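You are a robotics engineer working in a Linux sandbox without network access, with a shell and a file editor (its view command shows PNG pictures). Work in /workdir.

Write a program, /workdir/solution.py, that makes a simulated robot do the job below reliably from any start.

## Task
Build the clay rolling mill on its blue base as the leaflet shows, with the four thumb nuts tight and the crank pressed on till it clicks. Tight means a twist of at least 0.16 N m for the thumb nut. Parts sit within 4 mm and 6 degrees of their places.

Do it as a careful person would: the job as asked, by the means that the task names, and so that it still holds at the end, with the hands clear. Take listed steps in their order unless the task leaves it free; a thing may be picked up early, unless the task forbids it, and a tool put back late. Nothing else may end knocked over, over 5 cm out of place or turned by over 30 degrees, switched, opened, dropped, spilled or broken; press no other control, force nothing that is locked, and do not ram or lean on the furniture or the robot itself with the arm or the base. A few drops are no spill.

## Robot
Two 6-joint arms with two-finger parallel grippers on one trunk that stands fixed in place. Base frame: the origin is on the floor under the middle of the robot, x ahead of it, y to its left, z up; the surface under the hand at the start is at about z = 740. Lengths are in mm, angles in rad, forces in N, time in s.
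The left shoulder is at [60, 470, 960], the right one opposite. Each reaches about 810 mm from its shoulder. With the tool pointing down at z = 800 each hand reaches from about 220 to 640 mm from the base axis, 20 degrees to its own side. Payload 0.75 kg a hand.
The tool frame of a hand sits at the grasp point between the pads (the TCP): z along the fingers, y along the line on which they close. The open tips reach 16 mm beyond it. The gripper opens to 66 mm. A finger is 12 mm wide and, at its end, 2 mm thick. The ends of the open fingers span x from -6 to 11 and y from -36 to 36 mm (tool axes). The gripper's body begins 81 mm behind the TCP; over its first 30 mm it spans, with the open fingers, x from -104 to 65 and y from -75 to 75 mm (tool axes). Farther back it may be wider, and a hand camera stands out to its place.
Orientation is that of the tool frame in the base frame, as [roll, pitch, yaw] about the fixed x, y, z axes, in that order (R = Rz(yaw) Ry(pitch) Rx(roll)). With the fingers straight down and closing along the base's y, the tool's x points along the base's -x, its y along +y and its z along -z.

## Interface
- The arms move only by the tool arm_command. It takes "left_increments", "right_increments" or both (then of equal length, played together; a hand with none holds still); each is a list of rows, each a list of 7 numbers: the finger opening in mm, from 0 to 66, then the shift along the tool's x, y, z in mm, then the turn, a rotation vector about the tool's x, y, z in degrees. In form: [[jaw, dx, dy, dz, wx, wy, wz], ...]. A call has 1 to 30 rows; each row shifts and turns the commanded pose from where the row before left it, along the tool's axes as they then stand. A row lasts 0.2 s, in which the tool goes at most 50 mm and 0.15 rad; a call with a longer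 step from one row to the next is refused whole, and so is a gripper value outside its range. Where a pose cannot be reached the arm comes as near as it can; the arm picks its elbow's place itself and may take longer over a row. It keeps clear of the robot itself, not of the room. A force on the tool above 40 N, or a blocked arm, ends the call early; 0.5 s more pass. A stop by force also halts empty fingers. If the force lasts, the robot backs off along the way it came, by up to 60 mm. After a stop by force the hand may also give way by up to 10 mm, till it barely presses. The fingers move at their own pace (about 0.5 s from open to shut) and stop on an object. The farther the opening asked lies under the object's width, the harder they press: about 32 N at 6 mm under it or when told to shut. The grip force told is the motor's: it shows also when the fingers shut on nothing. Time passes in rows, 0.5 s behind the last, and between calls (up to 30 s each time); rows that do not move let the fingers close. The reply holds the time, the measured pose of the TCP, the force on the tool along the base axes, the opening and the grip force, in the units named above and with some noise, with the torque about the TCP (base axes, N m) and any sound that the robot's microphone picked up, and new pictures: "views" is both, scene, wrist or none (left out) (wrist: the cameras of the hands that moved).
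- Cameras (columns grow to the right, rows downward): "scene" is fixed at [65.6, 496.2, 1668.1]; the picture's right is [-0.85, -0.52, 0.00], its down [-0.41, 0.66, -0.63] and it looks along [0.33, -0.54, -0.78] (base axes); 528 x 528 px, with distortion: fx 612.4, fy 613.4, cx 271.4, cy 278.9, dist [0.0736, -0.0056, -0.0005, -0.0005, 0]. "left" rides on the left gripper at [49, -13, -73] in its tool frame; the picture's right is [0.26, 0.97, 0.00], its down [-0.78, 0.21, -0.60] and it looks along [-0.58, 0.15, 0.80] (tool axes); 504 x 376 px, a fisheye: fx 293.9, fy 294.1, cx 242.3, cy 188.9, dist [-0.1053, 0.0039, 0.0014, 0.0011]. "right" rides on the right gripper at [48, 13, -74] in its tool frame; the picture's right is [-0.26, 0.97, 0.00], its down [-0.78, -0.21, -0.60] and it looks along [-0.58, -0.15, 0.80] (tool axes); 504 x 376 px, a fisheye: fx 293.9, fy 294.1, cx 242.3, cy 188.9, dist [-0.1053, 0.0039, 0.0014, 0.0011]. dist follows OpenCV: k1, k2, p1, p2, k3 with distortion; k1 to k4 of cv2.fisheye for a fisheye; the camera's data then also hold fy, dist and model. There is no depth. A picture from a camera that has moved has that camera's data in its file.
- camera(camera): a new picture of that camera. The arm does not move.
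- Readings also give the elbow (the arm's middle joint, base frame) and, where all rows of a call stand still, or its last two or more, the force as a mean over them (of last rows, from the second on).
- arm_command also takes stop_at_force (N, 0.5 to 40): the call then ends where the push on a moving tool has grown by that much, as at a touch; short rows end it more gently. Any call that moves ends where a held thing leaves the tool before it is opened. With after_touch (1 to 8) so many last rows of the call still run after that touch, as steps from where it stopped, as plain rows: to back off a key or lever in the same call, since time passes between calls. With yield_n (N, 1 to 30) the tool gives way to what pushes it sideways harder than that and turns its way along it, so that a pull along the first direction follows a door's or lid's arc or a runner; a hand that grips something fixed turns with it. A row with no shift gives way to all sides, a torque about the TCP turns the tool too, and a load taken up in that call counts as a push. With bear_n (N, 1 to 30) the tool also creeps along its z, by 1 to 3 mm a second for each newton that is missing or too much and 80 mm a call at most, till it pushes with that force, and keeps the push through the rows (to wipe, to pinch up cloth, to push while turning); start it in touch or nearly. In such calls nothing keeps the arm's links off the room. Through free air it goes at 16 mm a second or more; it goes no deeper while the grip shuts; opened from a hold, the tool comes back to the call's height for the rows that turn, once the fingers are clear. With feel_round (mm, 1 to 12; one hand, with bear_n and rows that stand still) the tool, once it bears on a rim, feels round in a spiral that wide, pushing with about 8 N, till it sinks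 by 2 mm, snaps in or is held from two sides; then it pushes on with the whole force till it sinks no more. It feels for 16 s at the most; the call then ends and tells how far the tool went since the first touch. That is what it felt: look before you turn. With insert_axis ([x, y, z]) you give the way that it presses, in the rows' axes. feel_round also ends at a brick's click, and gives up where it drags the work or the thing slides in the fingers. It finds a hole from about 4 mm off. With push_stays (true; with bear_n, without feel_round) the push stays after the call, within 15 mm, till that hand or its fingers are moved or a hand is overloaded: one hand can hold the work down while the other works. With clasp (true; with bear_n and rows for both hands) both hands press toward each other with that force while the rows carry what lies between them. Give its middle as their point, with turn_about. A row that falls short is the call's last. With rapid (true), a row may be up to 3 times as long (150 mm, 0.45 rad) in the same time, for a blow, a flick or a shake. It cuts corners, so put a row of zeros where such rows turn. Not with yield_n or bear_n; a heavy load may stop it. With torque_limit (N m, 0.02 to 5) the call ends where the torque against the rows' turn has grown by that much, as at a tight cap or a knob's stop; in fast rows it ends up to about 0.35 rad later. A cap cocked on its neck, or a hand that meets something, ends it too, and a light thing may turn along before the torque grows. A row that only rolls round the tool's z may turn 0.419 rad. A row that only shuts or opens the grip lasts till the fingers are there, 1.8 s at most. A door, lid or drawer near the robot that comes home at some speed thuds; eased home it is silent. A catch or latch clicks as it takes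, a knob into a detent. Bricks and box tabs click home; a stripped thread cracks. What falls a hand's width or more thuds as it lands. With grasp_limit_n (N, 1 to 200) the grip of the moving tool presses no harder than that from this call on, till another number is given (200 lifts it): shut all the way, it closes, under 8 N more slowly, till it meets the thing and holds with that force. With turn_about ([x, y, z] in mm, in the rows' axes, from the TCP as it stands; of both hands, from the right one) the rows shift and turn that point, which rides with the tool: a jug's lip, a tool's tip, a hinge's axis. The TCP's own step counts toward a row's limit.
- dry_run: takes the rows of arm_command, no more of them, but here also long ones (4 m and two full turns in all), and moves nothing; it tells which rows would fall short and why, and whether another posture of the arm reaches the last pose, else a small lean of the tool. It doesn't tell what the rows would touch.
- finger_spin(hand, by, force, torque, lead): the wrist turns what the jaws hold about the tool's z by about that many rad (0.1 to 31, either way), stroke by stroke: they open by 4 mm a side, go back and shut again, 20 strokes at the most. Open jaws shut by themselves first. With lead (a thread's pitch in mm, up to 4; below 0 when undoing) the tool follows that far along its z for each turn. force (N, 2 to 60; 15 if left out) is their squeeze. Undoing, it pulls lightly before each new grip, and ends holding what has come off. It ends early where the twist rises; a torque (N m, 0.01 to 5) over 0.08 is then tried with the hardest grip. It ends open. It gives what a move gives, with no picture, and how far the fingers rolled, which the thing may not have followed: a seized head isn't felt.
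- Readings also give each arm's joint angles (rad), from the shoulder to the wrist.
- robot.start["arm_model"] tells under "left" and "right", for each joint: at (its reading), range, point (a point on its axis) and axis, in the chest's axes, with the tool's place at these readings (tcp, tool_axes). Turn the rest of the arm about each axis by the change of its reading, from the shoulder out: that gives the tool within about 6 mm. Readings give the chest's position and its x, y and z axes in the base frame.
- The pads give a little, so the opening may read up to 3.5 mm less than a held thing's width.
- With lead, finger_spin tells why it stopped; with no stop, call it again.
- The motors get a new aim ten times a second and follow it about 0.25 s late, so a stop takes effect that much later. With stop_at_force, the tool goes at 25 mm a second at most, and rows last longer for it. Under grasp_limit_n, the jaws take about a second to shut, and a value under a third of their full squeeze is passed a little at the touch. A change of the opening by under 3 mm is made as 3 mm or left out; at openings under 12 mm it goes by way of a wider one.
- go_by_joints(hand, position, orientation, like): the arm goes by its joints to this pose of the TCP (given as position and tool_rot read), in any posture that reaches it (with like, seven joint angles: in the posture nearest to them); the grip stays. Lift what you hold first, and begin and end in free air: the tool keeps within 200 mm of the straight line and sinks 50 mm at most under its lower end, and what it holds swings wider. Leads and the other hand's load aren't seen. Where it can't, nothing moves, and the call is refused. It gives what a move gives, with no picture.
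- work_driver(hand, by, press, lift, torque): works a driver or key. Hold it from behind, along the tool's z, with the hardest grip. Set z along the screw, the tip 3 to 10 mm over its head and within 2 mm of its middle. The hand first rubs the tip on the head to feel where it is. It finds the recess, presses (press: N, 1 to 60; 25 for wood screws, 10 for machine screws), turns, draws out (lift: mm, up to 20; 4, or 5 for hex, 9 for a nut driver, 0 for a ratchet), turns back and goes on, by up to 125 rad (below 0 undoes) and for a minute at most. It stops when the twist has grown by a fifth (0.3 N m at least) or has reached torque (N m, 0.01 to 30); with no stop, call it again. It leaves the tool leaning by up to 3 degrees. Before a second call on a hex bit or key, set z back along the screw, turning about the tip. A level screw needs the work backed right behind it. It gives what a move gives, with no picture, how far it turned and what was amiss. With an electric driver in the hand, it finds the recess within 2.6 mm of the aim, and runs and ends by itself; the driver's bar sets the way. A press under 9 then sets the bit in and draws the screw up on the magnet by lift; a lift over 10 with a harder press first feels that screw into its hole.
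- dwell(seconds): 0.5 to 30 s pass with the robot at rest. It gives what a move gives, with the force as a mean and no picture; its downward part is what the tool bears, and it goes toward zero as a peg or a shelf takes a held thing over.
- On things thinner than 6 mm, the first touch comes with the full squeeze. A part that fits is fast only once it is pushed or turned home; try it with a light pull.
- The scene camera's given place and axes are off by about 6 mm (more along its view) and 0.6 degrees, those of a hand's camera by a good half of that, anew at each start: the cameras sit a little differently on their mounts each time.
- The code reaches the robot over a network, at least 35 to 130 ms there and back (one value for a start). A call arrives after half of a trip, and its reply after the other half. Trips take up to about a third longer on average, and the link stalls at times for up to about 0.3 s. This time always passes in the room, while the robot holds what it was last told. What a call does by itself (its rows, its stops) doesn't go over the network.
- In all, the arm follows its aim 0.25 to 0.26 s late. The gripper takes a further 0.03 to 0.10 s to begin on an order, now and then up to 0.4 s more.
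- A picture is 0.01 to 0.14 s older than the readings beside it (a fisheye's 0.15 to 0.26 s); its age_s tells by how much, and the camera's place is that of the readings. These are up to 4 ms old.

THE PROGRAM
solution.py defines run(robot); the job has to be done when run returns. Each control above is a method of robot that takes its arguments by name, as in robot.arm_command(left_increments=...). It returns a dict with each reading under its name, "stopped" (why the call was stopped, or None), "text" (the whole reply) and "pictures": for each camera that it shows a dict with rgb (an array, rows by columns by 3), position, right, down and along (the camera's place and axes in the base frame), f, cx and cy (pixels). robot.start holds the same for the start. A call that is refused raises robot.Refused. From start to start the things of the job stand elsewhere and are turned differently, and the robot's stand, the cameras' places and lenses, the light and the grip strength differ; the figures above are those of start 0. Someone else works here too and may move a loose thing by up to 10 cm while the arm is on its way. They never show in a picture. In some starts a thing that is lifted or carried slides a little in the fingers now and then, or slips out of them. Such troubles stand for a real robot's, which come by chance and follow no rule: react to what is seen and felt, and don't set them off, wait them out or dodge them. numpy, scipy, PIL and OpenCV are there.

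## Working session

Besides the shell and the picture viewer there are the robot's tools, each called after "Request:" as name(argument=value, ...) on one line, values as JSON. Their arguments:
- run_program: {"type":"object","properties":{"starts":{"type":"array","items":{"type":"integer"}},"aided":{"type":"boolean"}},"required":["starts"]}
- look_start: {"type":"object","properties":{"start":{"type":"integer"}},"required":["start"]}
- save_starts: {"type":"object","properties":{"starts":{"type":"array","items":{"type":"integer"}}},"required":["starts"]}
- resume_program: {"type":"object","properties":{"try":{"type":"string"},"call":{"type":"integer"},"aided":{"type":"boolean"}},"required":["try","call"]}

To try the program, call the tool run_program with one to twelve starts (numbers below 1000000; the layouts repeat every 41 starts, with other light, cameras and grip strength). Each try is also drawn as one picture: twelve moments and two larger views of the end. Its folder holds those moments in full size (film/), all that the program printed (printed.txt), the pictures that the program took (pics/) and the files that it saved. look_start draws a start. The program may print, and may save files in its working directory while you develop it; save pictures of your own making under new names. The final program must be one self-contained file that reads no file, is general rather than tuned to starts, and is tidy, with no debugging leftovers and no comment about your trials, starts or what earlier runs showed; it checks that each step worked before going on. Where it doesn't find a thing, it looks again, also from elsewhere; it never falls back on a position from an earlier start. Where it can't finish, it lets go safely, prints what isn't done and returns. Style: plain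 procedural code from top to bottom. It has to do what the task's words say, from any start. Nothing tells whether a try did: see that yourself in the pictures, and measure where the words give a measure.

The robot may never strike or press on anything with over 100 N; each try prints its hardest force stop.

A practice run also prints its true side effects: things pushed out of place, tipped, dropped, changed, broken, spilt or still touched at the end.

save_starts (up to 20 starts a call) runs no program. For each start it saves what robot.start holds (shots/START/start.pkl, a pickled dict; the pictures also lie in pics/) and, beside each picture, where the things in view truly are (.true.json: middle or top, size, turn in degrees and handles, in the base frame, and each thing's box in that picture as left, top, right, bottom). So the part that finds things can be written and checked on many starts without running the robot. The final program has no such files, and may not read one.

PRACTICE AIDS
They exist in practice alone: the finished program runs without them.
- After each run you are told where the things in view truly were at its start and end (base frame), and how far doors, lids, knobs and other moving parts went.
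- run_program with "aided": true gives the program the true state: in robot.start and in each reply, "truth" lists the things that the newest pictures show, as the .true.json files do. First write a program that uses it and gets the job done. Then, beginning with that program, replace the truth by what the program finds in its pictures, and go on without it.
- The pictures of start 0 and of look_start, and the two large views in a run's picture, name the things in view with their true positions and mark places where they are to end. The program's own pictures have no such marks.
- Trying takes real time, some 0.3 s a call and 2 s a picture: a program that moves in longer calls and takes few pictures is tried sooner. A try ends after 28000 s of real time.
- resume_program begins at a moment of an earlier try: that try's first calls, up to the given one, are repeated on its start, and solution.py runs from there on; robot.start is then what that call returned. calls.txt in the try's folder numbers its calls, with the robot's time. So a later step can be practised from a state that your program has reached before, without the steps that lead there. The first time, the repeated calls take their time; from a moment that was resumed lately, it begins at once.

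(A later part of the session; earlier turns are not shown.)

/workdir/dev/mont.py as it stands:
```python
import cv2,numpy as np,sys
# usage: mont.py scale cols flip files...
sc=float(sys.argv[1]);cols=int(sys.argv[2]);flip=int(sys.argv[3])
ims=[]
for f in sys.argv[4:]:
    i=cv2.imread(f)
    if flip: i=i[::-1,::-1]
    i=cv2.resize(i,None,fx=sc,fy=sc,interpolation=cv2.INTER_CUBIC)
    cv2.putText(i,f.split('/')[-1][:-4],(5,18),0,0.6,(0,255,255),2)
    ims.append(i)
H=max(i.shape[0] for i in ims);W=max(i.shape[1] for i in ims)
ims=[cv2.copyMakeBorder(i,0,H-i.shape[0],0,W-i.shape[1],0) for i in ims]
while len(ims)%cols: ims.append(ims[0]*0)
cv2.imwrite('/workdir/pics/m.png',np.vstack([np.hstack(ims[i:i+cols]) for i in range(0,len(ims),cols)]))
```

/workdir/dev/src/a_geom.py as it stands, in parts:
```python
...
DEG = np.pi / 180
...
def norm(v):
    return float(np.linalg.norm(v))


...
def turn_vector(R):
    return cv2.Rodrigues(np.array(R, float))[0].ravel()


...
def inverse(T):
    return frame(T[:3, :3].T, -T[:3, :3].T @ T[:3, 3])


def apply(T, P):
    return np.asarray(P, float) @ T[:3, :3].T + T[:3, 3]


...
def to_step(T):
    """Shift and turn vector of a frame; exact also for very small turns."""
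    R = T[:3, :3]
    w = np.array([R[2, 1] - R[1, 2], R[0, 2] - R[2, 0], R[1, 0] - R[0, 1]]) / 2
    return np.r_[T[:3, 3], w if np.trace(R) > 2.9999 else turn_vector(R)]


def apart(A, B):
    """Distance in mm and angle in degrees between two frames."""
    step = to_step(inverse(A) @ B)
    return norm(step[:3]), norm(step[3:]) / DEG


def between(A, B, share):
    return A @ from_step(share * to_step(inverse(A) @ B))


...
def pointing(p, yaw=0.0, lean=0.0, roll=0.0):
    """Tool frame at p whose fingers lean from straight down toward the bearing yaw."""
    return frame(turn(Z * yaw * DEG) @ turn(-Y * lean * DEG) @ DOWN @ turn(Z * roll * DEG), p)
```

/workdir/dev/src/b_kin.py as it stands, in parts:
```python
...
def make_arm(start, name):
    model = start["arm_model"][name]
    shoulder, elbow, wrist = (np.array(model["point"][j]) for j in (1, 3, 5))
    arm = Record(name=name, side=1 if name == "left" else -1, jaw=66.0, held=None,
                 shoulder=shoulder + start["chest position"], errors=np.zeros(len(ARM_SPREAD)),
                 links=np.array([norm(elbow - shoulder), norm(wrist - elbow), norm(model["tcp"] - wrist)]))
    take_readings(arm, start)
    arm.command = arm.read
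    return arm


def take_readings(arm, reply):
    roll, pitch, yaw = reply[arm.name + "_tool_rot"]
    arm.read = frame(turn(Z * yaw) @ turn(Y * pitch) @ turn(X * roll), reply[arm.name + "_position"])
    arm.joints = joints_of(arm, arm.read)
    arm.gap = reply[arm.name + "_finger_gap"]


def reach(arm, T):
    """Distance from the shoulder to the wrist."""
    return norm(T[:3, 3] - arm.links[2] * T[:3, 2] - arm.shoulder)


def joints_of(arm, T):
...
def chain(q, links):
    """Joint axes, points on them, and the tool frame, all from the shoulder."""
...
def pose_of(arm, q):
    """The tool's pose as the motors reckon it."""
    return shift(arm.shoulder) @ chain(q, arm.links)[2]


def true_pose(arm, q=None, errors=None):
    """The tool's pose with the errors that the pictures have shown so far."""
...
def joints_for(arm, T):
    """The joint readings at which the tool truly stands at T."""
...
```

View /workdir/pics/m.png

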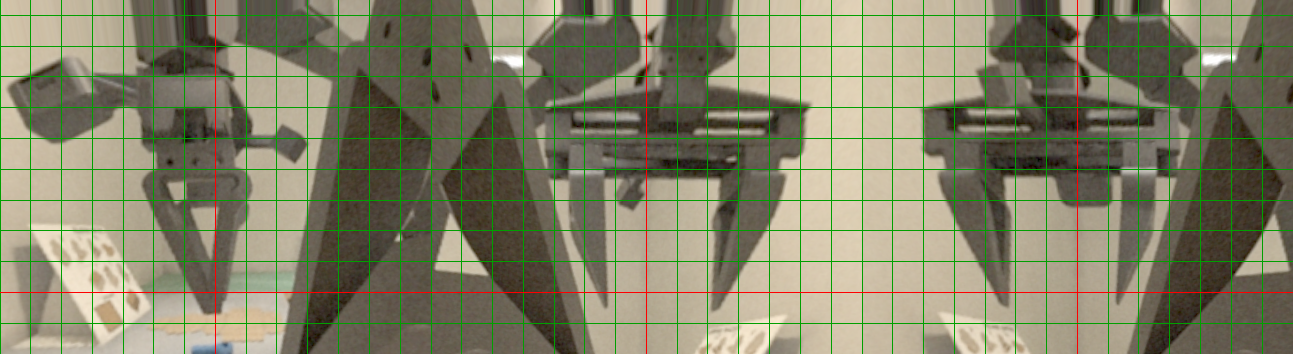

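```bash
cd /workdir/dev; cat > src/c_move.py <<'E'

# ---------------------------------------------------------------- moving the soft arms

# Friction lets a joint trail its aim by PLAY; weight pulls it off by DROOP.
PLAY = np.array([0.15, 1.1, 0.4, 0.22, 0.25, 0.22]) * DEG
DROOP = np.array([0, -0.5, 0, 0, 0, 0]) * DEG


def rows_for(arm, aims):
    rows = []
    for q in aims:
        T = pose_of(arm, q)
        step = to_step(inverse(arm.command) @ T)
        pieces = int(max(norm(step[:3]) / 48, norm(step[3:]) / 0.145)) + 1
        for k in range(pieces):
            part = between(arm.command, T, 1 / (pieces - k))
            step = to_step(inverse(arm.command) @ part)
            rows.append([float(v) for v in np.r_[arm.jaw, step[:3], step[3:] / DEG]])
            arm.command = part
    return rows


def note_reply(job, reply):
    for arm in job.arms:
        take_readings(arm, reply)
    job.reply = reply


def play(job, moves, **options):
    """Plays joint aims for one arm or both. Tells whether they ran to their end."""
    rows = [rows_for(arm, aims) for arm, aims in moves]
    count = max(map(len, rows))
    for (arm, _), own in zip(moves, rows):
        own += [[arm.jaw, 0, 0, 0, 0, 0, 0]] * (count - len(own))
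    for k in range(0, count, 30):
        calls = {arm.name + "_increments": own[k:k + 30] for (arm, _), own in zip(moves, rows)}
        note_reply(job, job.robot.arm_command(**calls, **options))
        if job.reply["stopped"]:
            for arm, _ in moves:
                arm.command = arm.read
            return False
    return True


def aims_along(arm, path):
    """Aims that lead each joint by its friction, so that the arm itself keeps to the path."""
    aims, last = [], arm.joints
    for q in path:
        arm.way = np.where(np.abs(q - last) > 0.02 * DEG, np.sign(q - last), arm.way)
        aims.append(q + DROOP + PLAY * arm.way)
        last = q
    return aims


def paced(arm, path, pace):
    """Takes points from a joint path, pace mm apart, with a soft start and end."""
    path = np.array([arm.joints, *path])
    poses = [pose_of(arm, q) for q in path]
    steps = [apart(a, b) for a, b in zip(poses, poses[1:])]
    way = np.r_[0, np.cumsum([max(mm / pace, degrees / min(7.5, pace / 3), 1e-6) for mm, degrees in steps])]
    count = int(way[-1]) + (3 if way[-1] > 1.5 else 1)
    speed = np.minimum(np.minimum(np.arange(count), np.arange(count)[::-1]) * 0.35 + 0.35, 1)
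    marks = np.cumsum(speed) / speed.sum() * way[-1]
    return np.array([np.interp(marks, way, path[:, j]) for j in range(6)]).T


def straight(arm, A, B):
    count = int(max(apart(A, B)[0] / 12, apart(A, B)[1] / 4)) + 1
    return [joints_for(arm, between(A, B, (k + 1) / count)) for k in range(count)]


def follow(job, arm, path, pace=35.0, **options):
    return play(job, [(arm, aims_along(arm, paced(arm, path, pace)))], **options)


def glide(job, arm, T, pace=15.0, **options):
    """Moves the tool on a straight line to its true pose T."""
    return follow(job, arm, straight(arm, true_pose(arm), T), pace, **options)


def rest(job, arm, **options):
    return play(job, [(arm, [joints_of(arm, arm.command)])], **options)


def grip(job, arm, opening, **options):
    arm.jaw = float(np.clip(opening, 0, 66))
    rest(job, arm, **options)


def correction(arm, T, point, slack):
    """The joint step that best brings the tool to T, judged at a point of the tool."""
    now = true_pose(arm)
    axes, points, _ = chain(arm.joints, arm.links)
    at = apply(now, point)
    J = np.c_[np.cross(axes, at - arm.shoulder - points), axes].T
    miss = np.r_[apply(T, point) - at, turn_vector(T[:3, :3] @ now[:3, :3].T)]
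    weight = 1 / np.r_[slack, [0.5 * DEG] * 3]
    A = J * weight[:, None]
    ease = np.array([2, 0.2, 0.4, 0.15, 0.15, 0.5]) * DEG
    return np.linalg.solve(A.T @ A + np.diag(ease ** -2), A.T @ (weight * miss)), miss


def nudge(job, arm, step):
    active = np.abs(step) > np.array([0.03, 0.12, 0.07, 0.12, 0.12, 0.15]) * DEG
    reverse = active & (np.sign(step) != arm.way)
    aim = joints_of(arm, arm.command) + 0.9 * step * active + reverse * np.sign(step) * PLAY * [1, 1.6, 1, 1, 1, 1]
    arm.way = np.where(active, np.sign(step), arm.way)
    return play(job, [(arm, [aim])])


def settle(job, arm, T, within=0.6, point=(0, 0, 0), slack=(0.4, 0.4, 1.0), tries=8):
    """Corrects the aim from the readings till the tool stands at T in free air."""
    for _ in range(tries):
        step, miss = correction(arm, T, point, slack)
        if norm(miss[:3] / slack) * min(slack) < within and norm(miss[3:]) < (0.5 + 0.5 * within) * DEG:
            return True
        if not nudge(job, arm, step):
            return False
    return norm(miss[:3]) < 3 * within

E
sed -i 's/jaw=66.0, held=None,/jaw=66.0, held=None, way=np.zeros(6),/' src/b_kin.py
cat > e8.py <<'E'
SURVEY=[((300,70,965),-15,0),((390,120,965),-50,5),((400,210,960),0,-10),((270,220,945),10,-10),((260,420,945),0,-10),((420,420,950),0,-10),((520,320,960),-25,-10),((450,150,965),-100,10),((330,120,930),40,10)]
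def run(robot):
    import sys,pickle,time;sys.stdout=open('out.txt','w')
    job=Record(robot=robot,arms=[make_arm(robot.start,h) for h in('left','right')]);log=[robot.start]
    def go(arm,T):
        q=joints_of(arm,T);follow(job,arm,np.linspace(arm.joints,q,8)[1:]);print(arm.name,reach(arm,T).__round__(),(arm.read[:3,3]-T[:3,3]).round(1),job.reply['stopped'])
    go(job.arms[1],pointing([230,-400,1000]))
    for arm in job.arms:
        s=arm.side
        for p,yaw,lean in SURVEY:
            go(arm,pointing(np.array(p)*[1,s,1],yaw*s,lean));rest(job,arm,views='wrist');log.append(job.reply)
        T=pointing([230,400*s,1000]);go(arm,T)
    arm=job.arms[0];T=pointing([300,300,950],20,10)
    from scipy.spatial.transform import Rotation
    r=robot.go_by_joints(hand='left',position=T[:3,3].tolist(),orientation=Rotation.from_matrix(T[:3,:3]).as_euler('xyz').tolist());note_reply(job,r);arm.command=T;print(r['text'][-600:],r['clock'])
    go(arm,pointing([400,200,950]));go(arm,pointing([230,400,1000]))
    pickle.dump(log,open('log.pkl','wb'));sys.stdout.flush()
E
cat src/a_geom.py src/b_kin.py src/c_move.py e8.py > ../solution.py
```

```text
(no output)
```

Request:
run_program(starts=[1,2,3,7,13,21], aided=true)

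```text
start 1: the program ran to its end; ended at 74 s after 42 calls; force stops 0; side effects: none; picture: runs/014_start1/film.png
truly, at the start (base frame, mm): bearing block middle [376.0, 93.0, 755.0], turned -92.0 degrees; bearing block middle [652.0, -79.0, 755.0], turned -22.0 degrees; spacer block middle [530.0, 400.0, 758.0], turned 12.0 degrees; spacer block middle [659.0, -213.0, 758.0], turned -5.0 degrees; cap block middle [417.0, 219.0, 755.0], turned -53.0 degrees; cap block middle [356.0, -81.0, 755.0], turned -161.0 degrees; idle roller middle [536.0, 243.0, 762.0], turned 165.0 degrees; drive roller middle [601.0, 216.0, 762.0], turned 164.0 degrees; feed board middle [556.0, -145.0, 775.0], turned 2.0 degrees; feed board middle [581.0, -322.0, 775.0], turned 108.0 degrees; thumb nut middle [440.0, -247.0, 749.0], turned 66.0 degrees; thumb nut middle [393.0, 28.0, 749.0], turned 160.0 degrees; thumb nut middle [434.0, -122.0, 749.0], turned -6.0 degrees; thumb nut middle [532.0, -230.0, 749.0], turned 8.0 degrees; hand crank middle [447.0, -399.0, 751.0], turned 21.0 degrees; rolling mill base middle [520.0, 0.0, 803.0], turned -90.0 degrees
truly, at the end (base frame, mm): bearing block middle [376.0, 93.0, 755.0], turned -92.0 degrees; bearing block middle [652.0, -79.0, 755.0], turned -22.0 degrees; spacer block middle [530.0, 400.0, 758.0], turned 12.0 degrees; spacer block middle [659.0, -213.0, 758.0], turned -5.0 degrees; cap block middle [417.0, 219.0, 755.0], turned -53.0 degrees; cap block middle [356.0, -81.0, 755.0], turned -161.0 degrees; idle roller middle [536.0, 243.0, 762.0], turned 165.0 degrees; drive roller middle [601.0, 216.0, 762.0], turned 164.0 degrees; feed board middle [556.0, -145.0, 775.0], turned 2.0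 degrees; feed board middle [581.0, -322.0, 775.0], turned 108.0 degrees; thumb nut middle [393.0, 28.0, 749.0], turned 160.0 degrees; thumb nut middle [434.0, -122.0, 749.0], turned -6.0 degrees; thumb nut middle [532.0, -230.0, 749.0], turned 8.0 degrees; hand crank middle [447.0, -399.0, 751.0], turned 21.0 degrees; painted chiminea middle [500.0, 530.0, 753.0], turned -90.0 degrees; slotted drying block middle [395.0, -665.0, 749.0], turned -90.0 degrees

start 2: the program ran to its end; ended at 75 s after 42 calls; force stops 0; side effects: none; picture: runs/014_start2/film.png
truly, at the start (base frame, mm): bearing block middle [381.0, 233.0, 755.0], turned -150.0 degrees; bearing block middle [363.0, -92.0, 755.0], turned -58.0 degrees; spacer block middle [458.0, 404.0, 758.0], turned 99.0 degrees; spacer block middle [351.0, -419.0, 758.0], turned 27.0 degrees; cap block middle [299.0, 376.0, 755.0], turned -29.0 degrees; cap block middle [437.0, -144.0, 755.0], turned 3.0 degrees; idle roller middle [456.0, 250.0, 762.0], turned -175.0 degrees; drive roller middle [527.0, 246.0, 762.0], turned -176.0 degrees; feed board middle [541.0, -126.0, 775.0], turned -59.0 degrees; feed board middle [557.0, -287.0, 775.0], turned -37.0 degrees; thumb nut middle [294.0, 160.0, 749.0], turned -81.0 degrees; thumb nut middle [600.0, 232.0, 749.0], turned -98.0 degrees; thumb nut middle [351.0, 82.0, 749.0], turned 15.0 degrees; thumb nut middle [628.0, 84.0, 749.0], turned -87.0 degrees; hand crank middle [394.0, -242.0, 751.0], turned -6.0 degrees; rolling mill base middle [470.0, 50.0, 803.0], turned -90.0 degrees
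truly, at the end (base frame, mm): bearing block middle [381.0, 233.0, 755.0], turned -150.0 degrees; bearing block middle [363.0, -92.0, 755.0], turned -58.0 degrees; spacer block middle [458.0, 404.0, 758.0], turned 99.0 degrees; spacer block middle [351.0, -419.0, 758.0], turned 27.0 degrees; cap block middle [299.0, 376.0, 755.0], turned -29.0 degrees; cap block middle [437.0, -144.0, 755.0], turned 3.0 degrees; idle roller middle [456.0, 250.0, 762.0], turned -175.0 degrees; drive roller middle [527.0, 246.0, 762.0], turned -176.0 degrees; feed board middle [541.0, -126.0, 775.0], turned -59.0 degrees; feed board middle [557.0, -287.0, 775.0], turned -37.0 degrees; thumb nut middle [294.0, 160.0, 749.0], turned -81.0 degrees; thumb nut middle [600.0, 232.0, 749.0], turned -98.0 degrees; thumb nut middle [351.0, 82.0, 749.0], turned 15.0 degrees; thumb nut middle [628.0, 84.0, 749.0], turned -87.0 degrees; hand crank middle [394.0, -242.0, 751.0], turned -6.0 degrees; square window wall middle [345.0, -552.0, 778.0], turned 0.0 degrees

start 3: the program ran to its end; ended at 74 s after 42 calls; force stops 0; side effects: none; picture: runs/014_start3/film.png
truly, at the start (base frame, mm): bearing block middle [343.0, 196.0, 755.0], turned 79.0 degrees; bearing block middle [502.0, -350.0, 755.0], turned -118.0 degrees; spacer block middle [343.0, 381.0, 758.0], turned 32.0 degrees; spacer block middle [315.0, -320.0, 758.0], turned -13.0 degrees; cap block middle [595.0, 278.0, 755.0], turned -174.0 degrees; cap block middle [613.0, -50.0, 755.0], turned -168.0 degrees; idle roller middle [447.0, 323.0, 762.0], turned 168.0 degrees; drive roller middle [513.0, 298.0, 762.0], turned 167.0 degrees; feed board middle [508.0, -138.0, 775.0], turned -62.0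 degrees; feed board middle [543.0, -276.0, 775.0], turned 0.0 degrees; thumb nut middle [310.0, -31.0, 749.0], turned -45.0 degrees; thumb nut middle [342.0, 281.0, 749.0], turned -83.0 degrees; thumb nut middle [396.0, -181.0, 749.0], turned 81.0 degrees; thumb nut middle [400.0, -82.0, 749.0], turned 127.0 degrees; hand crank middle [399.0, -293.0, 751.0], turned -24.0 degrees; rolling mill base middle [470.0, 50.0, 803.0], turned -90.0 degrees
truly, at the end (base frame, mm): bearing block middle [343.0, 196.0, 755.0], turned 79.0 degrees; bearing block middle [502.0, -350.0, 755.0], turned -118.0 degrees; spacer block middle [343.0, 381.0, 758.0], turned 32.0 degrees; spacer block middle [315.0, -320.0, 758.0], turned -13.0 degrees; cap block middle [595.0, 278.0, 755.0], turned -174.0 degrees; cap block middle [613.0, -50.0, 755.0], turned -168.0 degrees; idle roller middle [447.0, 323.0, 762.0], turned 168.0 degrees; drive roller middle [513.0, 298.0, 762.0], turned 167.0 degrees; feed board middle [508.0, -138.0, 775.0], turned -62.0 degrees; feed board middle [543.0, -276.0, 775.0], turned 0.0 degrees; thumb nut middle [310.0, -31.0, 749.0], turned -45.0 degrees; thumb nut middle [342.0, 281.0, 749.0], turned -83.0 degrees; thumb nut middle [396.0, -181.0, 749.0], turned 81.0 degrees; thumb nut middle [400.0, -82.0, 749.0], turned 127.0 degrees; hand crank middle [399.0, -293.0, 751.0], turned -24.0 degrees; square window wall middle [345.0, -552.0, 778.0], turned 0.0 degrees

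start 7: the program ran to its end; ended at 74 s after 42 calls; force stops 0; side effects: none; picture: runs/014_start7/film.png
truly, at the start (base frame, mm): bearing block middle [354.0, 306.0, 755.0], turned 4.0 degrees; bearing block middle [318.0, -195.0, 755.0], turned 156.0 degrees; spacer block middle [377.0, 487.0, 758.0], turned 86.0 degrees; spacer block middle [524.0, -172.0, 758.0], turned 9.0 degrees; cap block middle [353.0, 412.0, 755.0], turned -112.0 degrees; cap block middle [373.0, -30.0, 755.0], turned -171.0 degrees; idle roller middle [462.0, 396.0, 762.0], turned 175.0 degrees; drive roller middle [531.0, 379.0, 762.0], turned 174.0 degrees; feed board middle [547.0, -45.0, 775.0], turned -7.0 degrees; feed board middle [618.0, -178.0, 775.0], turned -31.0 degrees; thumb nut middle [326.0, 191.0, 749.0], turned 45.0 degrees; thumb nut middle [599.0, 94.0, 749.0], turned -74.0 degrees; thumb nut middle [586.0, 257.0, 749.0], turned 103.0 degrees; thumb nut middle [300.0, 111.0, 749.0], turned 129.0 degrees; hand crank middle [449.0, -202.0, 751.0], turned -22.0 degrees; rolling mill base middle [470.0, 150.0, 803.0], turned -90.0 degrees
truly, at the end (base frame, mm): bearing block middle [354.0, 306.0, 755.0], turned 4.0 degrees; bearing block middle [318.0, -195.0, 755.0], turned 156.0 degrees; spacer block middle [377.0, 487.0, 758.0], turned 86.0 degrees; spacer block middle [524.0, -172.0, 758.0], turned 9.0 degrees; cap block middle [353.0, 412.0, 755.0], turned -112.0 degrees; cap block middle [373.0, -30.0, 755.0], turned -171.0 degrees; idle roller middle [462.0, 396.0, 762.0], turned 175.0 degrees; drive roller middle [531.0, 379.0, 762.0], turned 174.0 degrees; feed board middle [547.0, -45.0, 775.0], turned -7.0 degrees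; feed board middle [618.0, -178.0, 775.0], turned -31.0 degrees; thumb nut middle [326.0, 191.0, 749.0], turned 45.0 degrees; thumb nut middle [599.0, 94.0, 749.0], turned -74.0 degrees; thumb nut middle [586.0, 257.0, 749.0], turned 103.0 degrees; thumb nut middle [300.0, 111.0, 749.0], turned 129.0 degrees; hand crank middle [449.0, -202.0, 751.0], turned -22.0 degrees; square window wall middle [345.0, -452.0, 778.0], turned 0.0 degrees

start 13: the program ran to its end; ended at 76 s after 42 calls; force stops 0; side effects: none; picture: runs/014_start13/film.png
truly, at the start (base frame, mm): bearing block middle [350.0, 108.0, 755.0], turned -4.0 degrees; bearing block middle [674.0, -251.0, 755.0], turned 123.0 degrees; spacer block middle [368.0, 217.0, 758.0], turned -147.0 degrees; spacer block middle [462.0, -114.0, 758.0], turned -85.0 degrees; cap block middle [322.0, 344.0, 755.0], turned -74.0 degrees; cap block middle [592.0, 43.0, 755.0], turned -138.0 degrees; idle roller middle [458.0, 284.0, 762.0], turned -174.0 degrees; drive roller middle [529.0, 280.0, 762.0], turned -175.0 degrees; feed board middle [331.0, -119.0, 775.0], turned 146.0 degrees; feed board middle [461.0, -214.0, 775.0], turned -92.0 degrees; thumb nut middle [545.0, -109.0, 749.0], turned -92.0 degrees; thumb nut middle [317.0, 29.0, 749.0], turned -91.0 degrees; thumb nut middle [607.0, 236.0, 749.0], turned -47.0 degrees; thumb nut middle [321.0, -253.0, 749.0], turned 86.0 degrees; hand crank middle [426.0, -345.0, 751.0], turned -7.0 degrees; roller rest middle [493.0, 287.0, 746.0], turned -85.0 degrees
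truly, at the end (base frame, mm): bearing block middle [350.0, 108.0, 755.0], turned -4.0 degrees; bearing block middle [674.0, -251.0, 755.0], turned 123.0 degrees; spacer block middle [368.0, 217.0, 758.0], turned -147.0 degrees; spacer block middle [462.0, -114.0, 758.0], turned -85.0 degrees; cap block middle [322.0, 344.0, 755.0], turned -74.0 degrees; cap block middle [592.0, 43.0, 755.0], turned -138.0 degrees; idle roller middle [458.0, 284.0, 762.0], turned -174.0 degrees; drive roller middle [529.0, 280.0, 762.0], turned -175.0 degrees; feed board middle [331.0, -119.0, 775.0], turned 146.0 degrees; feed board middle [461.0, -214.0, 775.0], turned -92.0 degrees; thumb nut middle [545.0, -109.0, 749.0], turned -92.0 degrees; thumb nut middle [317.0, 29.0, 749.0], turned -91.0 degrees; thumb nut middle [607.0, 236.0, 749.0], turned -47.0 degrees; thumb nut middle [321.0, -253.0, 749.0], turned 86.0 degrees; hand crank middle [426.0, -345.0, 751.0], turned -7.0 degrees; square window wall middle [345.0, -552.0, 778.0], turned 0.0 degrees

start 21: the program ran to its end; ended at 78 s after 42 calls; force stops 0; side effects: none; picture: runs/014_start21/film.png
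truly, at the start (base frame, mm): bearing block middle [314.0, 253.0, 755.0], turned 142.0 degrees; bearing block middle [315.0, -97.0, 755.0], turned -59.0 degrees; spacer block middle [496.0, 541.0, 758.0], turned -71.0 degrees; spacer block middle [425.0, -87.0, 758.0], turned 173.0 degrees; cap block middle [363.0, 358.0, 755.0], turned -173.0 degrees; cap block middle [473.0, 26.0, 755.0], turned 95.0 degrees; idle roller middle [446.0, 378.0, 762.0], turned 174.0 degrees; drive roller middle [515.0, 359.0, 762.0], turned 172.0 degrees; feed board middle [610.0, 68.0, 775.0], turned -92.0 degrees; feed board middle [598.0, -134.0, 775.0], turned 73.0 degrees; thumb nut middle [622.0, 365.0, 749.0], turned -117.0 degrees; thumb nut middle [524.0, -63.0, 749.0], turned 157.0 degrees; thumb nut middle [621.0, 249.0, 749.0], turned 125.0 degrees; thumb nut middle [611.0, 183.0, 749.0], turned 98.0 degrees; hand crank middle [364.0, -198.0, 751.0], turned -17.0 degrees; rolling mill base middle [470.0, 150.0, 803.0], turned -90.0 degrees
truly, at the end (base frame, mm): bearing block middle [314.0, 253.0, 755.0], turned 142.0 degrees; bearing block middle [315.0, -97.0, 755.0], turned -59.0 degrees; spacer block middle [496.0, 541.0, 758.0], turned -71.0 degrees; spacer block middle [425.0, -87.0, 758.0], turned 173.0 degrees; cap block middle [363.0, 358.0, 755.0], turned -173.0 degrees; cap block middle [473.0, 26.0, 755.0], turned 95.0 degrees; idle roller middle [446.0, 378.0, 762.0], turned 174.0 degrees; drive roller middle [515.0, 359.0, 762.0], turned 172.0 degrees; feed board middle [610.0, 68.0, 775.0], turned -92.0 degrees; feed board middle [598.0, -134.0, 775.0], turned 73.0 degrees; thumb nut middle [622.0, 365.0, 749.0], turned -117.0 degrees; thumb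 nut middle [524.0, -63.0, 749.0], turned 157.0 degrees; thumb nut middle [621.0, 249.0, 749.0], turned 125.0 degrees; thumb nut middle [611.0, 183.0, 749.0], turned 98.0 degrees; hand crank middle [364.0, -198.0, 751.0], turned -17.0 degrees; square window wall middle [345.0, -452.0, 778.0], turned 0.0 degrees
```

```bash
cd /workdir; cat runs/014_start1/out.txt; python3 dev/mont.py 0.63 4 0 $(ls runs/014_start1/pics/*_left.png runs/014_start1/pics/*_right.png | grep -v /000_ | head -16)
```

```text
right 302 [-0.3 -1.3  4.5] None
left 510 [ 0.5 -0.4  1.5] None
left 507 [-0.2  0.8  0.4] None
left 497 [-0.4 -1.1 -0.2] None
left 390 [-0.2 -1.1  2. ] None
left 301 [-0.3 -1.5  2.4] None
left 440 [-2.1  0.6 -2.2] None
left 554 [-1.1 -1.9 -1.2] None
left 529 [-1.3 -2.  -0.9] None
left 475 [ 0.2 -0.6  0.9] None
left 302 [-2.1 -1.3  2.7] None
right 509 [ 0.  -1.2 -1.3] None
right 506 [ 0.1 -0.4  0.7] None
right 497 [-0.2  0.7  3. ] None
right 390 [1.1 0.2 5.1] None
right 301 [-0.4  0.9  5. ] None
right 439 [-2.4  0.3 -2. ] None
right 554 [-0.3 -0.2 -0.4] None
right 528 [ 0.3 -0.4  1. ] None
right 475 [0.8 0.  2.5] None
right 302 [-0.9  1.3  3.9] None
e: [-9.1, 7.7, -1.9]
left_torque: [0.18, 0.26, 0.05]
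left_finger_gap: 66.1
left_finger_force: 0.2
left_joint angles: [0.719, -0.199, 0.0, 2.19, -0.173, 1.089, 1.143]
left_elbow: [59.0, 471.0, 1265.8]
right_position: [228.4, -399.1, 1003.2]
right_tool_rot: [3.128, 0.021, 3.14]
right_contact_force: [9.1, 4.9, 2.7]
right_torque: [0.12, -0.32, -0.02]
right_finger_gap: 66.1
right_finger_force: 0.1
right_joint angles: [0.393, -0.597, 0.0, 2.297, 0.005, 1.419, 0.393]
right_elbow: [-50.0, -516.0, 1241.9]
chest position: [-0.0, 0.2, 959.9]
chest axes: [[1.0, 0.0, 0.0], [0.0, 1.0, 0.0], [0.0, 0.0, 1.0]] 69.8
left 474 [-2.   2.3 -7.7] None
left 302 [-1.3  0.6 -0.1] None
```

View /workdir/pics/m.png

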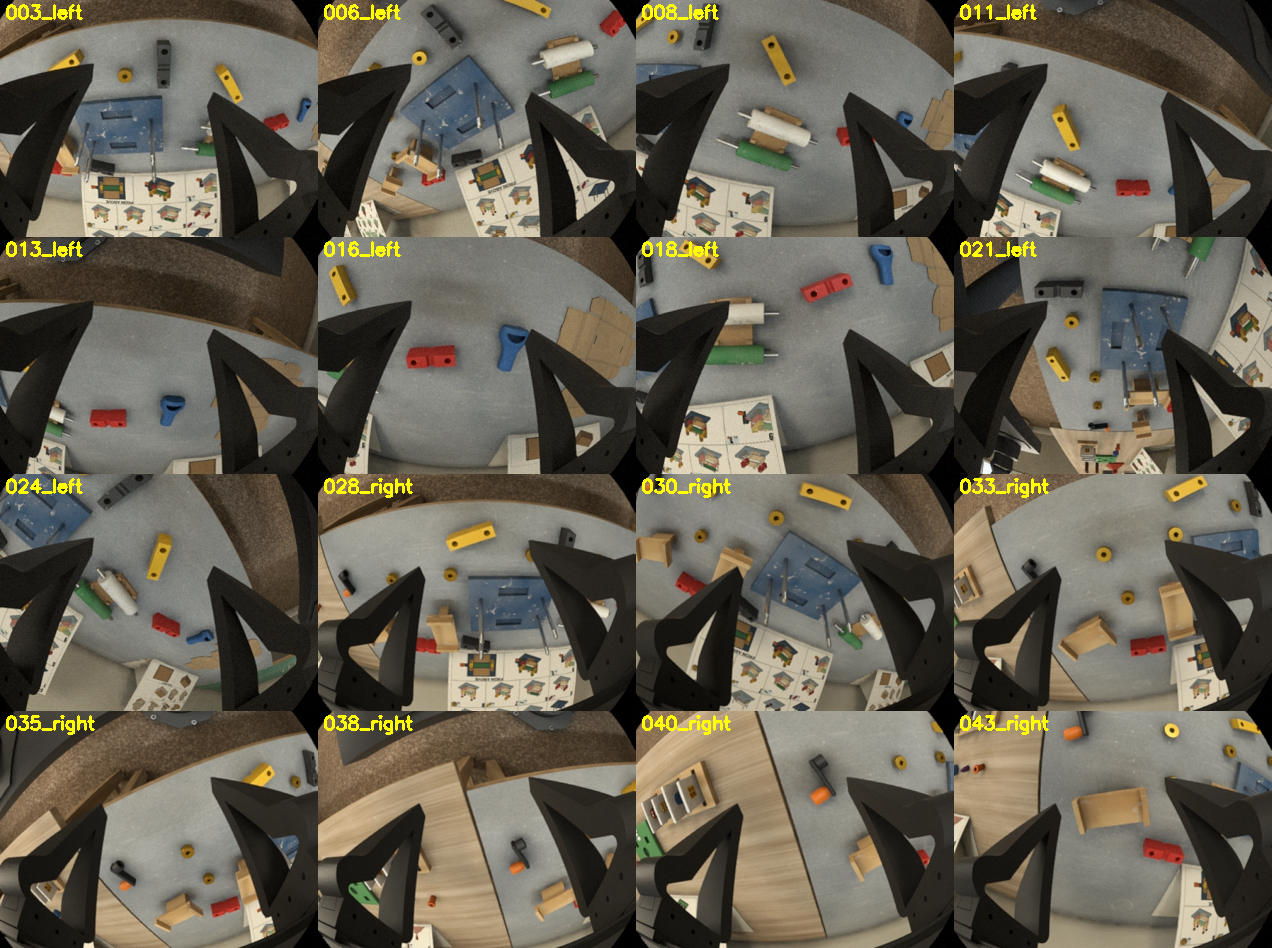

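```bash
cd /workdir; python3 - <<'E'
import cv2,numpy as np,glob
fs=sorted(glob.glob('runs/006_start4/pics/03*_right.png'));print(fs)
ims=[]
for f in fs[:6]:
    im=cv2.imread(f);h=cv2.cvtColor(im,cv2.COLOR_BGR2HSV);m=(h[...,0]>5)&(h[...,0]<16)&(h[...,1]>190)&(h[...,2]>110)
    n,l,s,c=cv2.connectedComponentsWithStats(m.astype(np.uint8))
    if n<2: continue
    k=1+s[1:,4].argmax();x,y=c[k].astype(int);x=np.clip(x,105,399);y=np.clip(y-25,105,271)
    ims.append(cv2.resize((255*(im[y-105:y+105,x-105:x+105]/255.)**.55).astype(np.uint8),None,fx=2,fy=2,interpolation=cv2.INTER_CUBIC))
ims+=[ims[0]*0]*(-len(ims)%3)
cv2.imwrite('pics/m.png',np.vstack([np.hstack(ims[i:i+3]) for i in range(0,len(ims),3)]))
E
```

```text
['runs/006_start4/pics/031_right.png', 'runs/006_start4/pics/033_right.png', 'runs/006_start4/pics/034_right.png', 'runs/006_start4/pics/036_right.png', 'runs/006_start4/pics/037_right.png', 'runs/006_start4/pics/039_right.png']
```

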